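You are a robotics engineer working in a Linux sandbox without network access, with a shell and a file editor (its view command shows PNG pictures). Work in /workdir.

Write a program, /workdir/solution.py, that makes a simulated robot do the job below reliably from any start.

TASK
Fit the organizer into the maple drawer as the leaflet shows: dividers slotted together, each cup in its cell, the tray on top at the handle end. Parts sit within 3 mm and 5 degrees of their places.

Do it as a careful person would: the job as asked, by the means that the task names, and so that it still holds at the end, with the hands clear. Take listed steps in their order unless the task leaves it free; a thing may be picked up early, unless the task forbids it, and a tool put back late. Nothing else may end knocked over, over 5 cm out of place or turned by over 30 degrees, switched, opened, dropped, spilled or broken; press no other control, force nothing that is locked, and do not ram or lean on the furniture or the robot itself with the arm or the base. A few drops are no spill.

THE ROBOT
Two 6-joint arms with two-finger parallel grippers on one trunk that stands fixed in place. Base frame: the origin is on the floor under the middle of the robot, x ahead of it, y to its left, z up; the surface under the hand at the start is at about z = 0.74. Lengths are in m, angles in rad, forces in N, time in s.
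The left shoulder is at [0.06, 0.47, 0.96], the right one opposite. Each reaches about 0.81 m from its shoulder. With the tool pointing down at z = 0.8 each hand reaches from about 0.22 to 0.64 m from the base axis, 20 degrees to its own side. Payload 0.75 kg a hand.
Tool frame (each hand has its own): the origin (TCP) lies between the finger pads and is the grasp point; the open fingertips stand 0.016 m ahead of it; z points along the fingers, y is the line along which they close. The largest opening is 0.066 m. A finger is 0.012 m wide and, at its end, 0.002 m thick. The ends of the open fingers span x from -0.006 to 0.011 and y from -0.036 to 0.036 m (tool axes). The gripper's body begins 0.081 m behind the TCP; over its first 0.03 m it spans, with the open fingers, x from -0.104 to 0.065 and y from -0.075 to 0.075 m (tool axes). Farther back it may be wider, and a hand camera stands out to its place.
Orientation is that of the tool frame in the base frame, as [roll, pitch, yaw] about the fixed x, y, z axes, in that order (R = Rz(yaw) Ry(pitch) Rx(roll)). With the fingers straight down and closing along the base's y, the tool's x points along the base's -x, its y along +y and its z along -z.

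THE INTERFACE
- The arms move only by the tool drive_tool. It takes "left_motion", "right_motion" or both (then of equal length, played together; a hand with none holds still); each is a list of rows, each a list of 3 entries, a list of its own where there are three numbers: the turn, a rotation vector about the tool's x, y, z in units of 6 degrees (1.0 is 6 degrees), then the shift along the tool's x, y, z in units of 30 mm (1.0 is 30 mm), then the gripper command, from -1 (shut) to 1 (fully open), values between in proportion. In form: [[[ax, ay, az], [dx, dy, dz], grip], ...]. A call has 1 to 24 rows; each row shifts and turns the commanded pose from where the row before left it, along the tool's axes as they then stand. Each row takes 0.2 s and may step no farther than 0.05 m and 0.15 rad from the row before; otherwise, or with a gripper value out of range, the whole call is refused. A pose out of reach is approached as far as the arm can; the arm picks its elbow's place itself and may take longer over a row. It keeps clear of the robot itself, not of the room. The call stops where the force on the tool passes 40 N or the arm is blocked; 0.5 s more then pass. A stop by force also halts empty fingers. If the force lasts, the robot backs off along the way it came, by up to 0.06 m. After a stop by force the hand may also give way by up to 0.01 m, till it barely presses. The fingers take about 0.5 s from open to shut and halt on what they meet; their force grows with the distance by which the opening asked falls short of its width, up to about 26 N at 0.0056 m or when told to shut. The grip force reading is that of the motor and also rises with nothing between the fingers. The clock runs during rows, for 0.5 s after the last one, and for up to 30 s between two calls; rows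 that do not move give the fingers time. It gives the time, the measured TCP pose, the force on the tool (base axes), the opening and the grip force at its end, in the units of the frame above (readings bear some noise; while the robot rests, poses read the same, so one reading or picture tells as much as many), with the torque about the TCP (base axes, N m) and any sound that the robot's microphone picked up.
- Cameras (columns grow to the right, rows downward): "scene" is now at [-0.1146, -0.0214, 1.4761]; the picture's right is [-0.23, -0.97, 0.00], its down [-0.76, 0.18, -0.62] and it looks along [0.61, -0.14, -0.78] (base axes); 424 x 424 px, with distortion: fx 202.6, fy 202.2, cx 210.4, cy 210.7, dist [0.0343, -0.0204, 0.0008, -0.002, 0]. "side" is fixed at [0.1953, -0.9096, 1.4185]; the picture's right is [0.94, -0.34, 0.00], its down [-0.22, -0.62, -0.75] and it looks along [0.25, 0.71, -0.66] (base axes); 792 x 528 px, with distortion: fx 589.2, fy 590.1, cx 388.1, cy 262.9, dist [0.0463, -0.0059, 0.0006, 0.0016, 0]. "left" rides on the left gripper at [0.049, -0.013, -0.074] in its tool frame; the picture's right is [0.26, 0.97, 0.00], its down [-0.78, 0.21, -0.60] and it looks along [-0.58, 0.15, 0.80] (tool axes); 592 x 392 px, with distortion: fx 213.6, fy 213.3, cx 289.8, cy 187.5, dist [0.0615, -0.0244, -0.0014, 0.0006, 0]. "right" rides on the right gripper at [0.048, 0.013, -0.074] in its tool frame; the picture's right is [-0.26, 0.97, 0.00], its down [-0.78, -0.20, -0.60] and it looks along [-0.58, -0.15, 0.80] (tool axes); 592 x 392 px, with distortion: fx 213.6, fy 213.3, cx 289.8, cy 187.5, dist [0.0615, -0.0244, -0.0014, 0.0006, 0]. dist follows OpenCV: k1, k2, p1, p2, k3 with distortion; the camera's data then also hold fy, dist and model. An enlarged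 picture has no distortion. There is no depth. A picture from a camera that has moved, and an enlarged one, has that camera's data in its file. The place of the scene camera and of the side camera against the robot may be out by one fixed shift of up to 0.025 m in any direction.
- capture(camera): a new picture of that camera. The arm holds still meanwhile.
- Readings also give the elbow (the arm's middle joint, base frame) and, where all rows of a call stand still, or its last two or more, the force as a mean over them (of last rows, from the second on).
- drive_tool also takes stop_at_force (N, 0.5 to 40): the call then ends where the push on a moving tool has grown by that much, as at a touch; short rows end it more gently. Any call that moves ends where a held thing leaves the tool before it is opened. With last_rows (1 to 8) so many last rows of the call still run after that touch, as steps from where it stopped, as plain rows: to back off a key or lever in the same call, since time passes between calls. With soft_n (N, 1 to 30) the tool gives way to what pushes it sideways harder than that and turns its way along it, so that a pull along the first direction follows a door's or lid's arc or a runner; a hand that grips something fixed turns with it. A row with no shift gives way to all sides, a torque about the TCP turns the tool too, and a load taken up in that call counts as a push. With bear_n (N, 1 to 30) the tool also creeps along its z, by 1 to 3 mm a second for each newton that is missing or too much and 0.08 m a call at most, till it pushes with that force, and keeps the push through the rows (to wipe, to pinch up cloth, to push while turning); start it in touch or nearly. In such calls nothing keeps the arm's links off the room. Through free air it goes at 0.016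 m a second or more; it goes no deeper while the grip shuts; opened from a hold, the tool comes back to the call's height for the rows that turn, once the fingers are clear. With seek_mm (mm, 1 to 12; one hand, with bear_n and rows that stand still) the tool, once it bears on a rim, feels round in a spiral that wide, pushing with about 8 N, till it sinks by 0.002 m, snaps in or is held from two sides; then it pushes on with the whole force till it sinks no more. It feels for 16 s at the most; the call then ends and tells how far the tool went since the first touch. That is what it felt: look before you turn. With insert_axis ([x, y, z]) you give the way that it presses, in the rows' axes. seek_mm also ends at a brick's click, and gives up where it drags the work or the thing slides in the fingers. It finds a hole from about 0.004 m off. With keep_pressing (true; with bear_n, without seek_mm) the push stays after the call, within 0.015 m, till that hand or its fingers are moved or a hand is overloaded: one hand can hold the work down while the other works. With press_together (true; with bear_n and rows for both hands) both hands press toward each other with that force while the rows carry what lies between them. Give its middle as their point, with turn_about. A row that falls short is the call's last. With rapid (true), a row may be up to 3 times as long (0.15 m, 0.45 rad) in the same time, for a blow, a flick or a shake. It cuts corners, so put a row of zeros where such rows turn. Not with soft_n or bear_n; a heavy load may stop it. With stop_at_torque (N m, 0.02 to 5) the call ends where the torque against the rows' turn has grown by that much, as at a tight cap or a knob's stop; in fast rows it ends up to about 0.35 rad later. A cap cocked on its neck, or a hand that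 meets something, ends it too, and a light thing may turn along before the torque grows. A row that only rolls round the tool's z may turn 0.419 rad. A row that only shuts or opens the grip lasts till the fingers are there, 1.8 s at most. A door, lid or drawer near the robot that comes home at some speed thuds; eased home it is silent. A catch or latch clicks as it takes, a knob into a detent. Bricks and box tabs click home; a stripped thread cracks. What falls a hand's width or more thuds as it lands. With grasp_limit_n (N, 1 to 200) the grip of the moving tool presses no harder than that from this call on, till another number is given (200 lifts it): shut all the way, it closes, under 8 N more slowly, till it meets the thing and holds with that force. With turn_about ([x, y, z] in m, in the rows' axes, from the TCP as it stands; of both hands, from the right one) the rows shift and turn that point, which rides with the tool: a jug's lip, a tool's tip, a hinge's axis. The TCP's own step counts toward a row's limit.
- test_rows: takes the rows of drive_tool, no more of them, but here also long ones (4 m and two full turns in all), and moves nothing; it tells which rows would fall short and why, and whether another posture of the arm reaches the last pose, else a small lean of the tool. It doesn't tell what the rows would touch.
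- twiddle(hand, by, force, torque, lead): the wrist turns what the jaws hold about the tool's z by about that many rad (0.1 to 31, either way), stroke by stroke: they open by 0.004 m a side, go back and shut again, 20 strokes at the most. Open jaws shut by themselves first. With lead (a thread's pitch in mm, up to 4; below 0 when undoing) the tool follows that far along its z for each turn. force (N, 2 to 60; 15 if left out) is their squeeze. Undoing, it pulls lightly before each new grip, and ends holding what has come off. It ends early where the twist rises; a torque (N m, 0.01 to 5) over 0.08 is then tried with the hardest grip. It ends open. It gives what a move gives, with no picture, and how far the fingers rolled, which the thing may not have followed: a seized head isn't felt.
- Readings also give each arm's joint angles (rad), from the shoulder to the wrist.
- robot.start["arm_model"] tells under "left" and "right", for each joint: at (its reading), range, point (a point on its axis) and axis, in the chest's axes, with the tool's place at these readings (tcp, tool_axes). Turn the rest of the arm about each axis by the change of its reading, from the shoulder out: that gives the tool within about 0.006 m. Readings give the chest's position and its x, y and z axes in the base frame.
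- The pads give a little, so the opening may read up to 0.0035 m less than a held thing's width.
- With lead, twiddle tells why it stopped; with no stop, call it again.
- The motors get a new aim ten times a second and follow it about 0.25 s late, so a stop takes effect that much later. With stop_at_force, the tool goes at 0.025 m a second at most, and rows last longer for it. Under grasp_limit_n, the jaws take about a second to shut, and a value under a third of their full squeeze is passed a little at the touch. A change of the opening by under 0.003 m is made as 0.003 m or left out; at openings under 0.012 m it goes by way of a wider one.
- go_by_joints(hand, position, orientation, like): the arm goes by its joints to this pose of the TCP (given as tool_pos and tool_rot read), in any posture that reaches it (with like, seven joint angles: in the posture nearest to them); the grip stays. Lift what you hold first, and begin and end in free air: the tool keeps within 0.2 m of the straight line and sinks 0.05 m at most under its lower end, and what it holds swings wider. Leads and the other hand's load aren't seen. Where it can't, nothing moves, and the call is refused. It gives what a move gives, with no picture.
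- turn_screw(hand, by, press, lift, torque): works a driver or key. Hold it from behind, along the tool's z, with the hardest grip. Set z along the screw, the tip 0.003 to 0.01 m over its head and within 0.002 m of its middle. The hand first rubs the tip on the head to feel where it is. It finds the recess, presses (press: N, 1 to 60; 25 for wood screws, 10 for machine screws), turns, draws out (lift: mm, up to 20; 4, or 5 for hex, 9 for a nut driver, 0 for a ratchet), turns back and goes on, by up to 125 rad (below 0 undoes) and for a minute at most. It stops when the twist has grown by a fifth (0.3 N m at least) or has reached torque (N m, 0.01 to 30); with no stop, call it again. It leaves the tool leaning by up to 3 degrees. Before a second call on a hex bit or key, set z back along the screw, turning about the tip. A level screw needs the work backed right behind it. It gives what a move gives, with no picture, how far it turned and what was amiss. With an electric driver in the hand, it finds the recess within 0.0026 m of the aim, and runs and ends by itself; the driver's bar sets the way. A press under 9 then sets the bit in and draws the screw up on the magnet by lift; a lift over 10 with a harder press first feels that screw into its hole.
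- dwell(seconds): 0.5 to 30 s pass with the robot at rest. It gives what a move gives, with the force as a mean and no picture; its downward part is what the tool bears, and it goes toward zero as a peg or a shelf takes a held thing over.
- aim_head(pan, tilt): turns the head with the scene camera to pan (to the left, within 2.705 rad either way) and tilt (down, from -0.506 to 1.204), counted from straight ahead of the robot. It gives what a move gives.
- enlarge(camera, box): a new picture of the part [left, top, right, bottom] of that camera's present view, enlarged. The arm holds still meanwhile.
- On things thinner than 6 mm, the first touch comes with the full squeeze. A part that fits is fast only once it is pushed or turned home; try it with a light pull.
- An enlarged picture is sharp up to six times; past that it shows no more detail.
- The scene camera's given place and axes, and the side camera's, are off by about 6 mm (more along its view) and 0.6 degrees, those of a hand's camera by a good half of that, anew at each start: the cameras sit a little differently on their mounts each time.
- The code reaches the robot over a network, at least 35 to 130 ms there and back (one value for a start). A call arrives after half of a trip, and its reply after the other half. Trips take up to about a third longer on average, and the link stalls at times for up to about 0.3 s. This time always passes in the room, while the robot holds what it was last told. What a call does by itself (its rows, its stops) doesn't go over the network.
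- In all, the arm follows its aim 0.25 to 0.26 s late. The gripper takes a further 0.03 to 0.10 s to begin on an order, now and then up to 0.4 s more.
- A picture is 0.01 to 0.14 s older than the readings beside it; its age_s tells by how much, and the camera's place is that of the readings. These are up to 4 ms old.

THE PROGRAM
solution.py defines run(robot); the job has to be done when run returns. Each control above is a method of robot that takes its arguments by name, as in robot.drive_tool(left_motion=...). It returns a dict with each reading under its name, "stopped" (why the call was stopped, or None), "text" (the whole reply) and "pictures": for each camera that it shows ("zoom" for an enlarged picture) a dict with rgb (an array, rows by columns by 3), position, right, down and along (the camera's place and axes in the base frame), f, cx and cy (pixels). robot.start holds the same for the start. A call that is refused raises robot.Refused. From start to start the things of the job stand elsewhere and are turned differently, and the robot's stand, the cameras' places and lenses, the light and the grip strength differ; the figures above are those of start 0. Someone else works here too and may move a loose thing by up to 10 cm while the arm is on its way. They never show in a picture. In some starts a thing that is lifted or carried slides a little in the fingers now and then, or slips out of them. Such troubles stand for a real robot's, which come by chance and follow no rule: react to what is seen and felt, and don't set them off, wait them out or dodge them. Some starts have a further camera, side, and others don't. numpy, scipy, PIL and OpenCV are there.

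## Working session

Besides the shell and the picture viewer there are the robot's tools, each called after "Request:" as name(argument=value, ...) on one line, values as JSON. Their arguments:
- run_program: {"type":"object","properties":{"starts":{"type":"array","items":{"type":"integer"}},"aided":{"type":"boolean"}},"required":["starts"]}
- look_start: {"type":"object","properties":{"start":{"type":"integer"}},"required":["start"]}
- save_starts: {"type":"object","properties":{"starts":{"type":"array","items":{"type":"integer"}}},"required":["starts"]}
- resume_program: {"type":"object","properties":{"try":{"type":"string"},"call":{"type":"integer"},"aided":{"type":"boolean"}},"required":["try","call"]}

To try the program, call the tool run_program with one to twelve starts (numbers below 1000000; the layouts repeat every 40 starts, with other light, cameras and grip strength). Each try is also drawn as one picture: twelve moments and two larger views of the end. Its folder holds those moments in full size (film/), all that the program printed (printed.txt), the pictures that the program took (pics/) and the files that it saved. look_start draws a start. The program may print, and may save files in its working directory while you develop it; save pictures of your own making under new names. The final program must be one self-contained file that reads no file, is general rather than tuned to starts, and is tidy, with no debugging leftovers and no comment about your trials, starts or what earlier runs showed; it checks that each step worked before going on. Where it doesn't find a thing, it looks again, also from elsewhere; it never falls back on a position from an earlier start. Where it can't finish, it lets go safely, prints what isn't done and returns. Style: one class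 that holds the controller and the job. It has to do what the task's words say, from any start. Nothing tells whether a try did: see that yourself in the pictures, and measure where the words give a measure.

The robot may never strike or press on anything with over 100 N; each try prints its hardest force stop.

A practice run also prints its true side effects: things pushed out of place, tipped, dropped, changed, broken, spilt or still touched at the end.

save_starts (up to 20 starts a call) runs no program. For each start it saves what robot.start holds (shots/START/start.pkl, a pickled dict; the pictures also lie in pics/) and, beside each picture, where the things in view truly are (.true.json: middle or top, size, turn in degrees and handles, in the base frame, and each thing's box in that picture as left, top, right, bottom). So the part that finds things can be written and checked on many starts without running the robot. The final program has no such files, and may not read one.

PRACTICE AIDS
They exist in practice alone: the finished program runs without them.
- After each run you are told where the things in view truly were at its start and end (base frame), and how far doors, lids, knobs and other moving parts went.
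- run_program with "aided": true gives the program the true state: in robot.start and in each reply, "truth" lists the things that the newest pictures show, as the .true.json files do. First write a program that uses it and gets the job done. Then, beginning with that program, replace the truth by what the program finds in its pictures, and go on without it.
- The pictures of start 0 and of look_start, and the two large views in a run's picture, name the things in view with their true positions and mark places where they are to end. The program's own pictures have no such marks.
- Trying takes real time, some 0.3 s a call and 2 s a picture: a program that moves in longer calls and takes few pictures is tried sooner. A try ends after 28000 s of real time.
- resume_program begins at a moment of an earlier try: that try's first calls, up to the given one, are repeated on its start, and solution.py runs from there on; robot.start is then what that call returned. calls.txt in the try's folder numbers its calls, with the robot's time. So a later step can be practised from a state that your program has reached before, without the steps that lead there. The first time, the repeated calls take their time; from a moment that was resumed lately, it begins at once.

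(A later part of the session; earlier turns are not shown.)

```bash
cd /workdir && cat dev/t21.py dev/t22.py dev/replay.py; ls runs; ls runs/011_start4 | head -100; cat runs/011_start4/dev.txt | head -120
```

```text
from lib import *
runs=[(f'010_start{s}',s,(7,8,9)) for s in (0,2,4,13,14,19,28,37)]+[('011_start4',4,(8,9,10))]
ims=[]
for d,s,ks in runs:
    p=stitch([load(f'/workdir/runs/{d}/pics/{k:03d}_zoom.png') for k in ks]); v=make_view(p); tr=dict(truth(s))
    # place camera by the drawer's true pose
    G=adjoint(frame(-tr['drawer'][:3,3]))@adjoint(v.pose)
    for it in range(2):
        r=fit(v,[(SHAPES['drawer'],tr['drawer'])],[],G@np.diag(np.square([.018]*3+[.008]*3))@G.T); v.pose=tr['drawer']@inv(nudge(tr['drawer'],r.twist))@v.pose
    known=[(SHAPES[k],tr[k]) for k in ('drawer','rack')]; B=[]
    print(d,r.share)
    for k,area,step in (('board',((.3,.7),(-.6,-.2)),3),('blue',WORK_AREA,10),('white',WORK_AREA,10),('tray',WORK_AREA,4)):
        o=overhead(v,known); t0=time.time()
        b=scan(o,[(SHAPES[k],flat(0,0,0 if k=='board' else .004))],area,np.arange(0,360/SYMMETRY[k],step)*DEG)
        def err(T):
            if k=='board': return str(np.round(T[:2,3],2))
            e=min((offset(A,T) for A in alike(k,tr[k])),key=lambda e:abs(e[5])); return f"({e[0]*1e3:.0f},{e[1]*1e3:.0f},{e[5]/DEG:.0f})"
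        print('  ',k,round(time.time()-t0,1),' '.join(f"{sc:.2f}{err(T)}" for sc,T in b[:5]))
        if k=='board': B=[(SHAPES[k],b[0][1])]
        else:
            for oth in ([],B):
                r=fit(v,[(SHAPES[k],tr[k])],known+oth,np.diag(spread(3,4)**2)); print('      true fit',r.share,r.count,round(r.score),end='')
            print(); known.append((SHAPES[k],tr[k]))
from lib import *
runs=[(f'010_start{s}',s,(7,8,9)) for s in (0,2,4,13,14,19,28,37)]
ims=[]
for d,s,ks in runs:
    p=stitch([load(f'/workdir/runs/{d}/pics/{k:03d}_zoom.png') for k in ks]); v=make_view(p)
    pts=np.array(list(product(np.linspace(.35,.75,30),np.linspace(-.6,.45,60),[.74])))
    tab=np.median(sample(v.look,project(v,pts)[0][None])[0],0); L=cv2.GaussianBlur(v.look,(0,0),1)-tab
    im=(v.rgb[...,::-1]*.5).astype(np.uint8)
    for m,col in ((WHITE,(0,255,255)),(BLUE,(255,0,255))):
        near=(np.abs(L[...,1:]-LOOKS[m,:,1:].mean(0))<np.array([.1,.1+.3*LOOKS[m,0,2]])).all(2)
        im[near]=col
    ims.append(im); print(tab)
mosaic(ims,2,'/workdir/v/m.png',0.6)
import pickle,cv2,os,sys,numpy as np
def picfiles(d,log):
    import glob
    fs=sorted((f for f in glob.glob(d+'/pics/*.png') if not os.path.basename(f).startswith('000')),key=lambda f:int(os.path.basename(f).split('_')[0]))
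    return dict(zip([i+1 for i,l in enumerate(log) if l[2].get('pictures')],fs))
class Done(BaseException): pass
class Replay:
    class Refused(Exception): pass
    def __init__(s,d,upto=10**9):
        s.d=d; L=pickle.load(open(d+'/log.pkl','rb')); s.log=L['log']; s.n=0; s.upto=upto; s.files=picfiles(d,s.log); s.start=s.fill(L['start'],0)
    def fill(s,r,n):
        r=dict(r); r['pictures']={c:dict(p,rgb=cv2.imread(s.files[n] if n else f'{s.d}/pics/000_{c}.png')[...,::-1].copy()) for c,p in r.get('pictures',{}).items()}; return r
    def __getattr__(s,name):
        def call(**k):
            if s.n>=min(len(s.log),s.upto): raise Done()
            while name=='drive_tool' and s.log[s.n][0]!=name and s.n<13: s.n+=1
            nm,kk,r=s.log[s.n]; s.n+=1
            if nm!=name: print('diverged at',s.n,nm,name); raise Done()
            return s.fill(r,s.n)
        return call
def module(d):
    d=os.path.abspath(d); os.makedirs('/tmp/rp',exist_ok=True); os.chdir('/tmp/rp')
    G={'__name__':'sol'}; exec(compile(open(d+'/solution.py').read(),d+'/solution.py','exec'),G); return G
def snapshots(d):
    """Replays a try; saves the estimate before and after every measurement."""
    import copy
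    d=os.path.abspath(d); G=module(d); R=Replay(d); F=G['Fitter']; old=F.measure; out=[]
    keys=('angles','width','covariance','parent','local','slack','mount','opening')
    def measure(self,camera,picture,names,*a,**k):
        pre={x:copy.deepcopy(getattr(self,x)) for x in keys}; r=old(self,camera,picture,names,*a,**k)
        out.append(dict(call=R.n,file=R.files.get(R.n),camera=camera,names=list(names),pre=pre,post={x:copy.deepcopy(getattr(self,x)) for x in keys},shares=r,pic={a:b for a,b in picture.items() if a!='rgb'},wide=picture['rgb'].shape[1]>800)); return r
    F.measure=measure
    try: F(G['_Rec'](R)).work()
    except (Done,Exception) as e: print('ended',repr(e))
    pickle.dump(out,open(d+'/snap.pkl','wb')); return out
if __name__=='__main__':
    for d in [os.path.abspath(x) for x in sys.argv[1:]]: print(len(snapshots(d)))
003_start14
004_start0
005_start0
006_start10
006_start11
007_start10
008_start0
008_start16
010_start0
010_start13
010_start14
010_start19
010_start2
010_start28
010_start37
010_start4
011_start4
012_start4
calls.txt
dev.txt
film
film.png
fit008_scene.jpg
fit009_scene.jpg
fit010_scene.jpg
fit011_scene.jpg
fit012_left.jpg
fit014_left.jpg
fit017_left.jpg
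fit019_left.jpg
fit022_right.jpg
fit025_right.jpg
fit028_right.jpg
fit030_right.jpg
fit033_right.jpg
fit039_left.jpg
fit041_left.jpg
fit048_scene.jpg
fit049_right.jpg
fit050_left.jpg
fit054_scene.jpg
fit055_right.jpg
fit061_scene.jpg
fit062_right.jpg
fit065_scene.jpg
fit066_right.jpg
fit071_scene.jpg
fit072_left.jpg
fit073_right.jpg
fit077_left.jpg
fit079_left.jpg
fit085_scene.jpg
fit086_right.jpg
fit087_left.jpg
fit092_scene.jpg
fit093_right.jpg
fit100_scene.jpg
fit101_right.jpg
fit113_scene.jpg
fit114_right.jpg
fit119_scene.jpg
fit120_left.jpg
fit121_right.jpg
fit125_left.jpg
fit127_left.jpg
fit139_scene.jpg
fit140_right.jpg
fit144_right.jpg
fit146_right.jpg
fit155_scene.jpg
fit156_left.jpg
fit157_right.jpg
fit159_scene.jpg
fit160_left.jpg
fit168_scene.jpg
fit169_left.jpg
fit174_scene.jpg
fit175_left.jpg
fit180_scene.jpg
fit181_left.jpg
fit182_right.jpg
fit186_left.jpg
fit189_left.jpg
fit196_scene.jpg
fit197_right.jpg
fit198_left.jpg
fit205_scene.jpg
fit206_right.jpg
fit210_scene.jpg
fit211_right.jpg
fit213_scene.jpg
fit214_right.jpg
fit219_scene.jpg
fit220_left.jpg
fit221_right.jpg
log.pkl
pics
printed.txt
snap.pkl
solution.py
[1]     mv l n17 d204.8 err [-2.8 -1.6  1.4] q [ 12.5 -15.6   5.7  -9.7 -11.7   1.4] w 0.0659 F [4.9, -1.2, 3.1]
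[1]     travel left 5.6s [ 0.03 -0.45  2.11  0.86  1.19 -0.18]
[3]     mv r n27 d346.7 err [-3.4  2.2  1.4] q [  5.3 -20.9   7.9  -7.9  -5.4  -0.4] w 0.0659 F [5.7, -1.6, 2.5]
[3]     travel right 8.9s [-0.53 -0.33  2.01  0.84  1.6  -0.56]
[8] search drawer 9.2s [ 0.42 -0.03  0.74] [(np.float64(0.89), 234), (np.float64(0.77), 198), (np.float64(0.52), 112), (np.float64(0.53), 104)]
[8]   look scene 0.1s x1 drawer:0.89 n [387] inn [ 0.   0.  -0.1  0.1  0.5 -0. ] 
[8] search rack 9.3s [0.4  0.3  0.74] [(np.float64(0.81), 276), (np.float64(0.64), 217), (np.float64(0.82), 256), (np.float64(0.44), 124)]
[8]   look scene 0.2s x1 rack:0.82 fld:0.76 sld:0.68 fcd:0.81 scd:0.88 n [111  76  75  47  48] inn [-1.1 -1.1  0.3  0.1  0.1  0. ] 
[8] search blue cup 1.2s [ 0.52 -0.29  0.74] [(np.float64(0.94), 18), (np.float64(0.87), 17), (np.float64(0.64), 9), (np.float64(0.53), 9)]
[9]   look scene 0.1s x2 bc:0.96 n [70] inn [-3.9 -2.6 -1.3  1.7  0.7  3. ] 
[9] search white cup 1.8s [0.63 0.46 0.74] [(np.float64(0.47), 8), (np.float64(0.5), 6), (np.float64(0.21), 3), (np.float64(0.46), 4)]
[10]   look scene 0.1s x1 wc:0.25 n [56] inn [0. 0. 0. 0. 0. 0.] 
[10] search tray 3.2s [ 0.47 -0.43  0.74] [(np.float64(0.85), 49), (np.float64(0.46), 13), (np.float64(0.54), 17), (np.float64(0.76), 20)]
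[11]   look scene 0.3s x1 tray:0.76 n [213] inn [-0.2  0.2  2.7  1.2  0.1 -1.1] 
[11] CALIBRATE ['left'] t=13.6
[12]   look left 0.4s x2 drawer:0.86 n [96] inn [22.6 17.3 30.7  1.2 -2.4 -1.7] 
[13]     mv l n17 d121.9 err [ 1.3  0.4 -4.5] q [-3.2 11.9 -0.1  0.   2.3 -5.9] w 0.0659 F [-4.8, 3.0, -1.6]
[13]     travel left 6.5s [ 0.47 -0.24  2.05  0.72  0.89 -1.7 ]
[14]   look left 0.3s x2 drawer:0.79 n [111] inn [-14.4  -0.4  -5.7  -0.3   0.5  -0.3] 
[16]     mv l n24 d159.1 err [ 0.6  1.1 -4.9] q [-1.4  6.5  3.8 -3.2  0.9  5.2] w 0.0659 F [-12.4, 4.6, -5.4]
[16]     travel left 8.4s [ 0.37  0.64  0.78  0.67  1.7  -0.  ]
[17]   look left 0.2s x1 drawer:0.82 n [186] inn [ 6.6  0.5 -0.5  0.5 -0.4  0.3] 
[18]     mv l n21 d258.3 err [ 1.9 -0.5 -2.9] q [ -6.1  10.6 -10.4   9.7   4.9   0.8] w 0.0659 F [6.3, -11.6, 1.6]
[18]     travel left 5.8s [ 1.17  0.5   1.08 -0.26  1.33  2.  ]
[19]   look left 0.2s x1 drawer:0.88 n [210] inn [-3.3 -1.4 -6.2 -0.5  1.5 -0.5] 
[21]     mv l n23 d345.9 err [-5.  -1.6  2.7] q [ 13.9 -27.4  11.2 -10.7 -14.5   0.4] w 0.0659 F [4.6, -0.5, 2.5]
[21]     travel left 7.8s [ 0.03 -0.45  2.11  0.86  1.19 -0.18]
[21]   slack [ 17.  -5.   7. -49.  -8.  47.] mount [-2.7  4.8  3.7 -0.3  0.2 -0.1]
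[21] CALIBRATE ['right'] t=64.3
[22]   look right 0.2s x2 drawer:0.91 n [86] inn [ 32.5 -20.  -51.2  -2.   -4.4   1.2] 
[24]     mv r n24 d135.7 err [ 1.4 -0.5 -4.2] q [ 0.1 11.2  3.2 -0.6 -8.  -6.3] w 0.0659 F [1.6, -0.6, 2.8]
[24]     travel right 8.7s [-0.01 -0.35  2.22  0.77  1.16  1.7 ]
[25]   look right 0.3s x2 drawer:0.82 n [116] inn [-3.4  1.3 15.5  0.6  0.8 -0.9] 
[27]     mv r n20 d171.2 err [-0.  -1.2 -3.8] q [-2.6  7.5  1.4  0.2  4.2  4. ] w 0.0659 F [-10.9, -2.8, -2.5]
[27]     travel right 8.6s [0.16 0.42 1.18 0.61 1.61 0.  ]
[28]   look right 0.2s x1 drawer:0.85 n [168] inn [-5.2 -7.  -2.3 -0.2  0.2  0.3] 
[29]     mv r n12 d198.6 err [-0.6  0.6 -1.8] q [ 0.7  5.2 -3.3  2.2  4.   5.2] w 0.0659 F [-6.3, -6.4, -2.5]
[29]     travel right 3.8s [0.71 0.61 0.89 0.14 1.54 0.9 ]
[30]   look right 0.2s x1 drawer:0.75 n [314] inn [-0.9 -4.  -0.8 -0.4  0.2  0.1] 
[32]     mv r n30 d133.1 err [ 1.3 -0.8  3.1] q [-5.7 -5.6 -2.7  7.3  0.5 -3.3] w 0.0659 F [4.1, 7.0, 2.1]
[32]     travel right 10.9s [ 1.07  0.05  1.79 -0.34  0.88 -2.  ]
[33]   look right 0.2s x1 drawer:0.90 n [189] inn [ 0.5 -1.6 -0.1 -0.4  0.3 -0.2] 
[35]     mv r n30 d368.5 err [-3.4  2.5  2.3] q [  8.5 -20.5   2.7 -11.6  -2.9  11.6] w 0.0659 F [5.7, -2.4, 3.2]
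[35]     travel right 10.4s [-0.53 -0.33  2.01  0.84  1.6  -0.56]
[35]   slack [-28.   0.   2.  70.  27.  -2.] mount [-2.4  0.  -0.5 -0.3 -0.3 -0. ]
[35] PLAN first long divider 2.8s cost 0.3 {'left': 'tip [-10.   0.  17.] z [ 0.26  0.   -0.97] x [1.  0.  0.3] w 6'} 
[35] GRASP ['first long divider', 'left'] t=102.9
[36]     jaws left 0.026000000000000002 0.0259
[38]     mv l n23 d273.3 err [-0.5  2.1 -1.9] q [-3.1  6.9 -3.3 -1.1  9.6 13.3] w 0.0259 F [1.2, 0.5, 3.5]
[38]     travel left 9.3s [ 0.51  0.16  2.23 -0.23  0.56 -2.38]
[39]   look left 0.5s x1 fld:0.54 rack:0.81 sld:0.91 fcd:0.80 scd:0.88 n [92 47 47 76 65] inn [ 2.6  0.6  0.6 -0.3 -0.3 -0. ] 
[40]     mv l n3 d28.2 err [ 0.3 -0.1  0. ] q [-0.4  1.  -2.1  2.2  1.9  2.3] w 0.0259 F [-4.4, 1.7, 2.9]
[41]   look left 0.2s x1 fld:0.53 rack:0.73 sld:0.90 fcd:0.96 scd:0.87 n [114  56  49  80  71] inn [-0.   0.3  0.4  0.1 -0.1 -0. ] 
[42]     mv l n3 d29.7 err [ 0.4  0.4 -0.5] q [-1.8  3.3 -5.2  7.4  7.  -5.2] w 0.0259 F [-4.2, 3.0, 2.6]
[43]     jaws left 0.0 0.0054
[44]     mv l n10 d119.4 err [-1.7  0.4  1.8] q [  0.  -10.5   7.1   2.7  -1.3  -7.5] w 0.0054 F [-1.1, -0.7, -5.7]
[44] PUT ['first long divider'] t=124.3
[47]     mv l n48 d344.6 err [ 2.3  0.2 -6.5] q [ -3.   17.2 -11.4  -1.    1.5   3.9] w 0.0054 F [-9.1, 12.2, -1.8]
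[47]     travel left 22.6s [0.9  0.82 0.87 0.22 1.25 2.41]
[48]   look scene 0.3s x1 fld:0.94 drawer:0.79 n [104 381] inn [-0.6 -0.4 -0.1 -0.  -0.6 -0.6]  rel [ -1.1   2.1 112.4  -0.4  -0.3  -0.2] sd [0.21 0.49 0.61 0.44 0.35 0.29]
[49]   look right 0.2s x1 fld:0.96 drawer:0.93 n [ 49 340] inn [ 0.8  0.2 -0.8  0.2 -0.3  0.3]  rel [ -1.3   1.4 113.6  -0.2  -0.2  -0. ] sd [0.2  0.34 0.4  0.22 0.15 0.12]
[50]   look left 0.2s x1 fld:0.53 drawer:0.83 n [117 205] inn [ 0.5  0.2 -0.3 -0.2  0.3  0.1]  rel [ -1.    1.7 113.9  -0.3  -0.2  -0. ] sd [0.16 0.22 0.28 0.17 0.11 0.07]
[51]     mv l n4 d41.1 err [ 1.9  0.3 -1.6] q [ -2.3  11.4 -17.6  -3.   12.2  -3. ] w 0.0054 F [0.6, 0.0, 2.0]
[52]     mv l n1 d2.5 err [ 0.4  0.6 -4.1] q [-1.2 10.5 -7.2 -0.3  5.2  4. ] w 0.0054 F [9.6, -10.9, -2.7]
[53]     mv l n1 d4.2 err [-0.  -0.1 -2. ] q [-1.2  2.9  1.9  4.9 -3.9 -2.6] w 0.0054 F [6.5, -6.9, -3.0]
[54]   look scene 0.2s x1 fld:0.92 drawer:0.81 n [101 351] inn [ 0.3  0.2 -0.4 -0.  -0.   0. ]  rel [ 0.4 -0.1 70.6 -0.2 -0.2  0. ] sd [0.19 0.36 0.48 0.25 0.26 0.19]
[55]   look right 0.2s x1 fld:0.97 drawer:0.92 n [ 39 345] inn [-0.2  0.   0.   0.   0.1  0.1]  rel [ 0.3 -0.2 70.8 -0.2 -0.1  0.1] sd [0.18 0.28 0.37 0.18 0.15 0.1 ]
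[56]     mv l n2 d21.9 err [0.  0.4 2.9] q [-1.2 -8.5  7.2  2.8 -2.4 -6.3] w 0.0054 F [1.7, -0.5, 2.7]
[57]     mv l n1 d2.9 err [-1.   0.4  0. ] q [ 2.6 -2.6  4.  -6.  -0.2  7. ] w 0.0054 F [-8.5, 11.0, 0.2]
[58]     mv l n1 d1.0 err [ 0.3 -0.9  0.3] q [ 0.9  3.  -7.  -1.7  2.7 -2.4] w 0.0054 F [0.4, -0.7, 1.0]
[59]     mv l n1 d1.1 err [-1.9  0.5 -2.5] q [ 0.4 -1.2 11.4  6.6 -7.3  1.9] w 0.0054 F [10.1, -12.9, -3.4]
[60]     mv l n1 d3.1 err [-0.2  0.4 -0.1] q [ 0.7 -0.7  1.  -3.3  1.   0.3] w 0.0054 F [-6.9, 8.8, 1.1]
[61]   look scene 0.2s x1 fld:0.89 drawer:0.80 n [ 93 351] inn [ 0.  -0.  -0.3 -0.1  0.1 -0. ]  rel [-0.6 -0.2 48.5  0.   0.3 -0.1] sd [0.25 0.39 0.54 0.26 0.33 0.24]
[62]   look right 0.2s x1 fld:0.97 drawer:0.94 n [ 29 331] inn [ 0.  -0.1  0.1 -0.  -0.1 -0.1]  rel [-0.6 -0.3 48.6 -0.   0.2 -0.2] sd [0.25 0.34 0.48 0.2  0.18 0.12]
[63]     mv l n1 d0.5 err [ 0.  -0.4  0. ] q [ 0.2  1.8 -3.6  0.2  2.1  0.4] w 0.0054 F [7.5, -8.7, -2.0]
[64]     mv l n9 d49.2 err [ 0.7 -0.4  3.2] q [-1.2 -6.9  3.3  2.9 -1.8 -6.2] w 0.0054 F [0.9, -0.7, 2.9]
[65]   look scene 0.2s x1 fld:0.81 drawer:0.89 n [ 86 361] inn [-0.  -0.2 -0.9 -0.2 -0.3 -0. ]  rel [ 0.5  0.4  2.4 -0.1 -0.6 -0.2] sd [0.3  0.43 0.63 0.26 0.37 0.25]
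[66]   look right 0.2s x1 fld:0.92 drawer:0.94 n [ 12 307] inn [ 0.  -0.   0.1  0.  -0.1 -0.1]  rel [ 0.5  0.4  2.5 -0.  -0.7 -0.3] sd [0.3  0.4  0.58 0.26 0.31 0.19]
[67]     jaws left 0.026000000000000002 0.0262
[68]     mv l n6 d60.1 err [ 0.6  0.6 -0.2] q [ 0.2 -0.  -0.1 -5.4  0.2  2.2] w 0.0262 F [7.7, -11.0, -2.5]
[70]     mv l n26 d426.5 err [-5.7 -1.7  4.5] q [ 11.9 -34.4  14.5  -3.9 -16.9  -3.5] w 0.0262 F [6.2, -2.3, 3.6]
[70]     travel left 7.8s [ 0.03 -0.45  2.11  0.86  1.19 -0.18]
[71]   look scene 0.3s x1 fld:1.00 drawer:0.94 n [ 97 504] inn [ 0.5  0.1  0.2 -0.8 -0.3 -0.3]  rel [ 0.5  0.1  0.2 -0.8 -0.3 -0.3] sd [0.49 1.05 1.54 0.49 0.81 0.57]
[72]   look left 0.3s x1 fld:0.89 drawer:0.89 n [ 38 336] inn [ 0.3 -1.4  0.9 -0.6  0.3  0.5]  rel [ 0.2 -0.5  0.9 -1.1  0.2  0.1] sd [0.3  0.47 0.76 0.3  0.48 0.32]
[73]   look right 0.2s x1 fld:1.00 drawer:0.96 n [ 10 356] inn [ 0.  -0.3  0.5  0.1 -0.3 -0.2]  rel [ 0.3 -0.8  1.4 -1.  -0.1 -0.2] sd [0.29 0.33 0.54 0.3  0.32 0.17]
[73] PLAN second long divider 2.1s cost 1.3 {'left': 'tip [-10.   0.  17.] z [ 0.5   0.   -0.87] x [-0.9  0.  -0.5] w 6'} 
[73] GRASP ['second long divider', 'left'] t=166.3
[74]     jaws left 0.026000000000000002 0.0262
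[76]     mv l n28 d281.1 err [1.  2.9 1.8] q [-6.3 -5.8 -0.4  6.3  7.3  9.7] w 0.0262 F [1.5, -0.4, 3.2]
[76]     travel left 7.3s [ 0.49  0.07  2.5  -1.09  0.31  1.6 ]
[77]   look left 0.2s x1 sld:0.68 rack:0.84 fcd:0.68 scd:0.92 n [56 43 38 49] inn [ 0.   0.9  0.2  0.3  0.1 -0. ] 
[78]     mv l n3 d31.1 err [ 0.  -1.3  0.3] q [ 3.3 -0.2 -0.7 -1.5 -0.5  9.2] w 0.0262 F [-4.6, 1.8, 3.6]
[79]   look left 0.2s x1 sld:0.75 rack:0.78 scd:0.93 n [77 46  8 61] inn [-0.6 -0.2 -0.2  0.1  0.2 -0.1] 
[80]     mv l n3 d30.5 err [ 0.7 -0.1  0.2] q [-1.6  0.3 -1.4 -4.8 -1.7  2.9] w 0.0262 F [-4.2, 1.1, 3.8]
[81]     jaws left 0.0 0.0054
[82]     mv l n10 d117.8 err [-2.1  1.8  3.1] q [ -0.2 -16.2   7.5  -2.2   5.9   1.9] w 0.0054 F [-0.3, 0.7, -6.2]
[82] PUT ['second long divider'] t=185.9
[84]     mv l n30 d401.1 err [ 2.9  2.3 -8.9] q [ -7.1  23.  -16.6   3.4  10.   -9.5] w 0.0054 F [-12.8, 10.9, -1.2]
[84]     travel left 13.0s [ 0.76  0.91  0.76  0.45  1.13 -0.95]
[85]   look scene 0.2s x1 sld:0.75 drawer:0.81 n [ 92 358] inn [-1.7  0.4 -0.5 -0.3 -0.5 -0.4]  rel [ -4.2   2.9 109.5  -0.8  -0.   -0.6] sd [0.2  0.53 0.57 0.5  0.38 0.36]
[86]   look right 0.2s x1 sld:0.86 drawer:0.89 n [ 94 246] inn [0.1 0.  0.2 0.2 0.  0.1]  rel [ -4.2   3.  109.6  -0.6  -0.   -0.5] sd [0.19 0.19 0.22 0.26 0.09 0.06]
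[87]   look left 0.2s x1 sld:0.57 drawer:0.92 n [ 56 212] inn [ 0.9 -0.1  0.6  0.2  0.2  0.1]  rel [ -4.7   3.2 109.7  -0.5  -0.   -0.5] sd [0.17 0.15 0.17 0.2  0.09 0.06]
[88]     mv l n4 d37.3 err [ 0.5  1.  -5. ] q [-2.   6.3  4.1  3.2 -5.8 -9.6] w 0.0054 F [2.2, -1.3, 2.1]
[89]     mv l n1 d5.0 err [-1.1  0.9 -4.3] q [-0.5  7.  -0.9  0.9  5.   0.5] w 0.0054 F [-0.2, 1.0, -5.5]
[90]     mv l n1 d4.6 err [ 0.7  0.4 -1.8] q [-0.   0.4  4.9 -2.8 -7.8  2.1] w 0.0054 F [12.9, -12.8, -3.1]
[91]     mv l n1 d2.0 err [ 0.1 -0.   1. ] q [ 0.1 -0.9 -1.8 -1.7  2.   1.2] w 0.0054 F [-4.2, 3.8, -2.7]
[92]   look scene 0.2s x1 sld:0.88 drawer:0.80 n [ 93 358] inn [ 0.   0.1 -0.4 -0.1  0.2  0.1]  rel [ 0.1  0.2 73.6 -0.   0.2  0.1] sd [0.19 0.36 0.42 0.27 0.25 0.21]
[93]   look right 0.1s x1 sld:0.90 drawer:0.89 n [ 90 257] inn [ 0.  -0.2  0.4 -0.1 -0.3 -0.2]  rel [ 0.   0.  73.9 -0.1 -0.  -0.1] sd [0.18 0.21 0.26 0.2  0.12 0.09]
[94]     mv l n3 d25.0 err [0.7 0.1 3. ] q [ -2.2  -2.   -4.9   3.9   6.6 -11.1] w 0.0054 F [0.3, -0.1, 3.8]
[95]     mv l n1 d3.1 err [ 1.4 -0.   2.6] q [-1.5 -5.6  4.2  2.3 -6.2  3.5] w 0.0054 F [6.7, -3.0, 8.2]
[96]     mv l n1 d2.9 err [ 1.2 -0.1  2.7] q [ -1.4   0.9 -10.8  -1.8   9.1   2.3] w 0.0054 F [-10.1, 12.2, 3.8]
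[97]     mv l n1 d2.9 err [ 1.3 -0.1  2.7] q [-1.1 -2.4 -3.7 -1.1  1.5 -1.9] w 0.0054 F [9.6, -6.6, 3.2]
[98]     mv l n1 d3.0 err [ 1.5 -0.2  2.6] q [-1.3 -2.6 -2.5 -0.5 -0.9  7.5] w 0.0054 F [-2.1, 6.9, 8.4]
[99]     mv l n1 d3.0 err [ 1.6 -0.2  2.6] q [-1.  -3.3 -1.2 -1.5 -2.9  3.8] w 0.0054 F [-3.3, 6.7, 7.0]
[100]   look scene 0.4s x2 sld:0.89 drawer:0.82 n [ 92 401] inn [ 1.7  0.4  0.1 -0.3 -3.4 -0.2]  rel [ 2.1  2.1 51.8  0.  -3.6  0.1] sd [0.18 0.36 0.44 0.27 0.26 0.21]
[101]   look right 0.2s x1 sld:0.84 drawer:0.88 n [ 87 238] inn [ 0.2 -0.7  0.7 -0.  -0.8 -0.6]  rel [ 2.1  1.4 52.4 -0.  -4.4 -0.5] sd [0.17 0.2  0.24 0.2  0.12 0.09]
[102]     mv l n2 d3.9 err [ 1.6 -0.8  2.2] q [-2.2  2.  -9.1  4.6  2.  -3. ] w 0.0054 F [-7.3, 9.0, 6.9]
[103]     mv l n1 d2.8 err [ 1.4 -0.7  2.1] q [-0.   0.2 -6.5 -3.  -0.3  1.3] w 0.0054 F [11.1, -8.5, 2.7]
[104]     mv l n1 d2.6 err [-3.2 -0.4 -1.6] q [  3.3  -2.5   9.5   2.6  -1.  -11.6] w 0.0054 F [-1.5, 1.7, 2.6]
[105]     mv l n1 d3.5 err [-3.3 -0.2 -7.6] q [ 4.2  8.8  5.7 -0.6 -3.7 -2.6] w 0.0054 F [-10.1, 8.2, 1.4]
```

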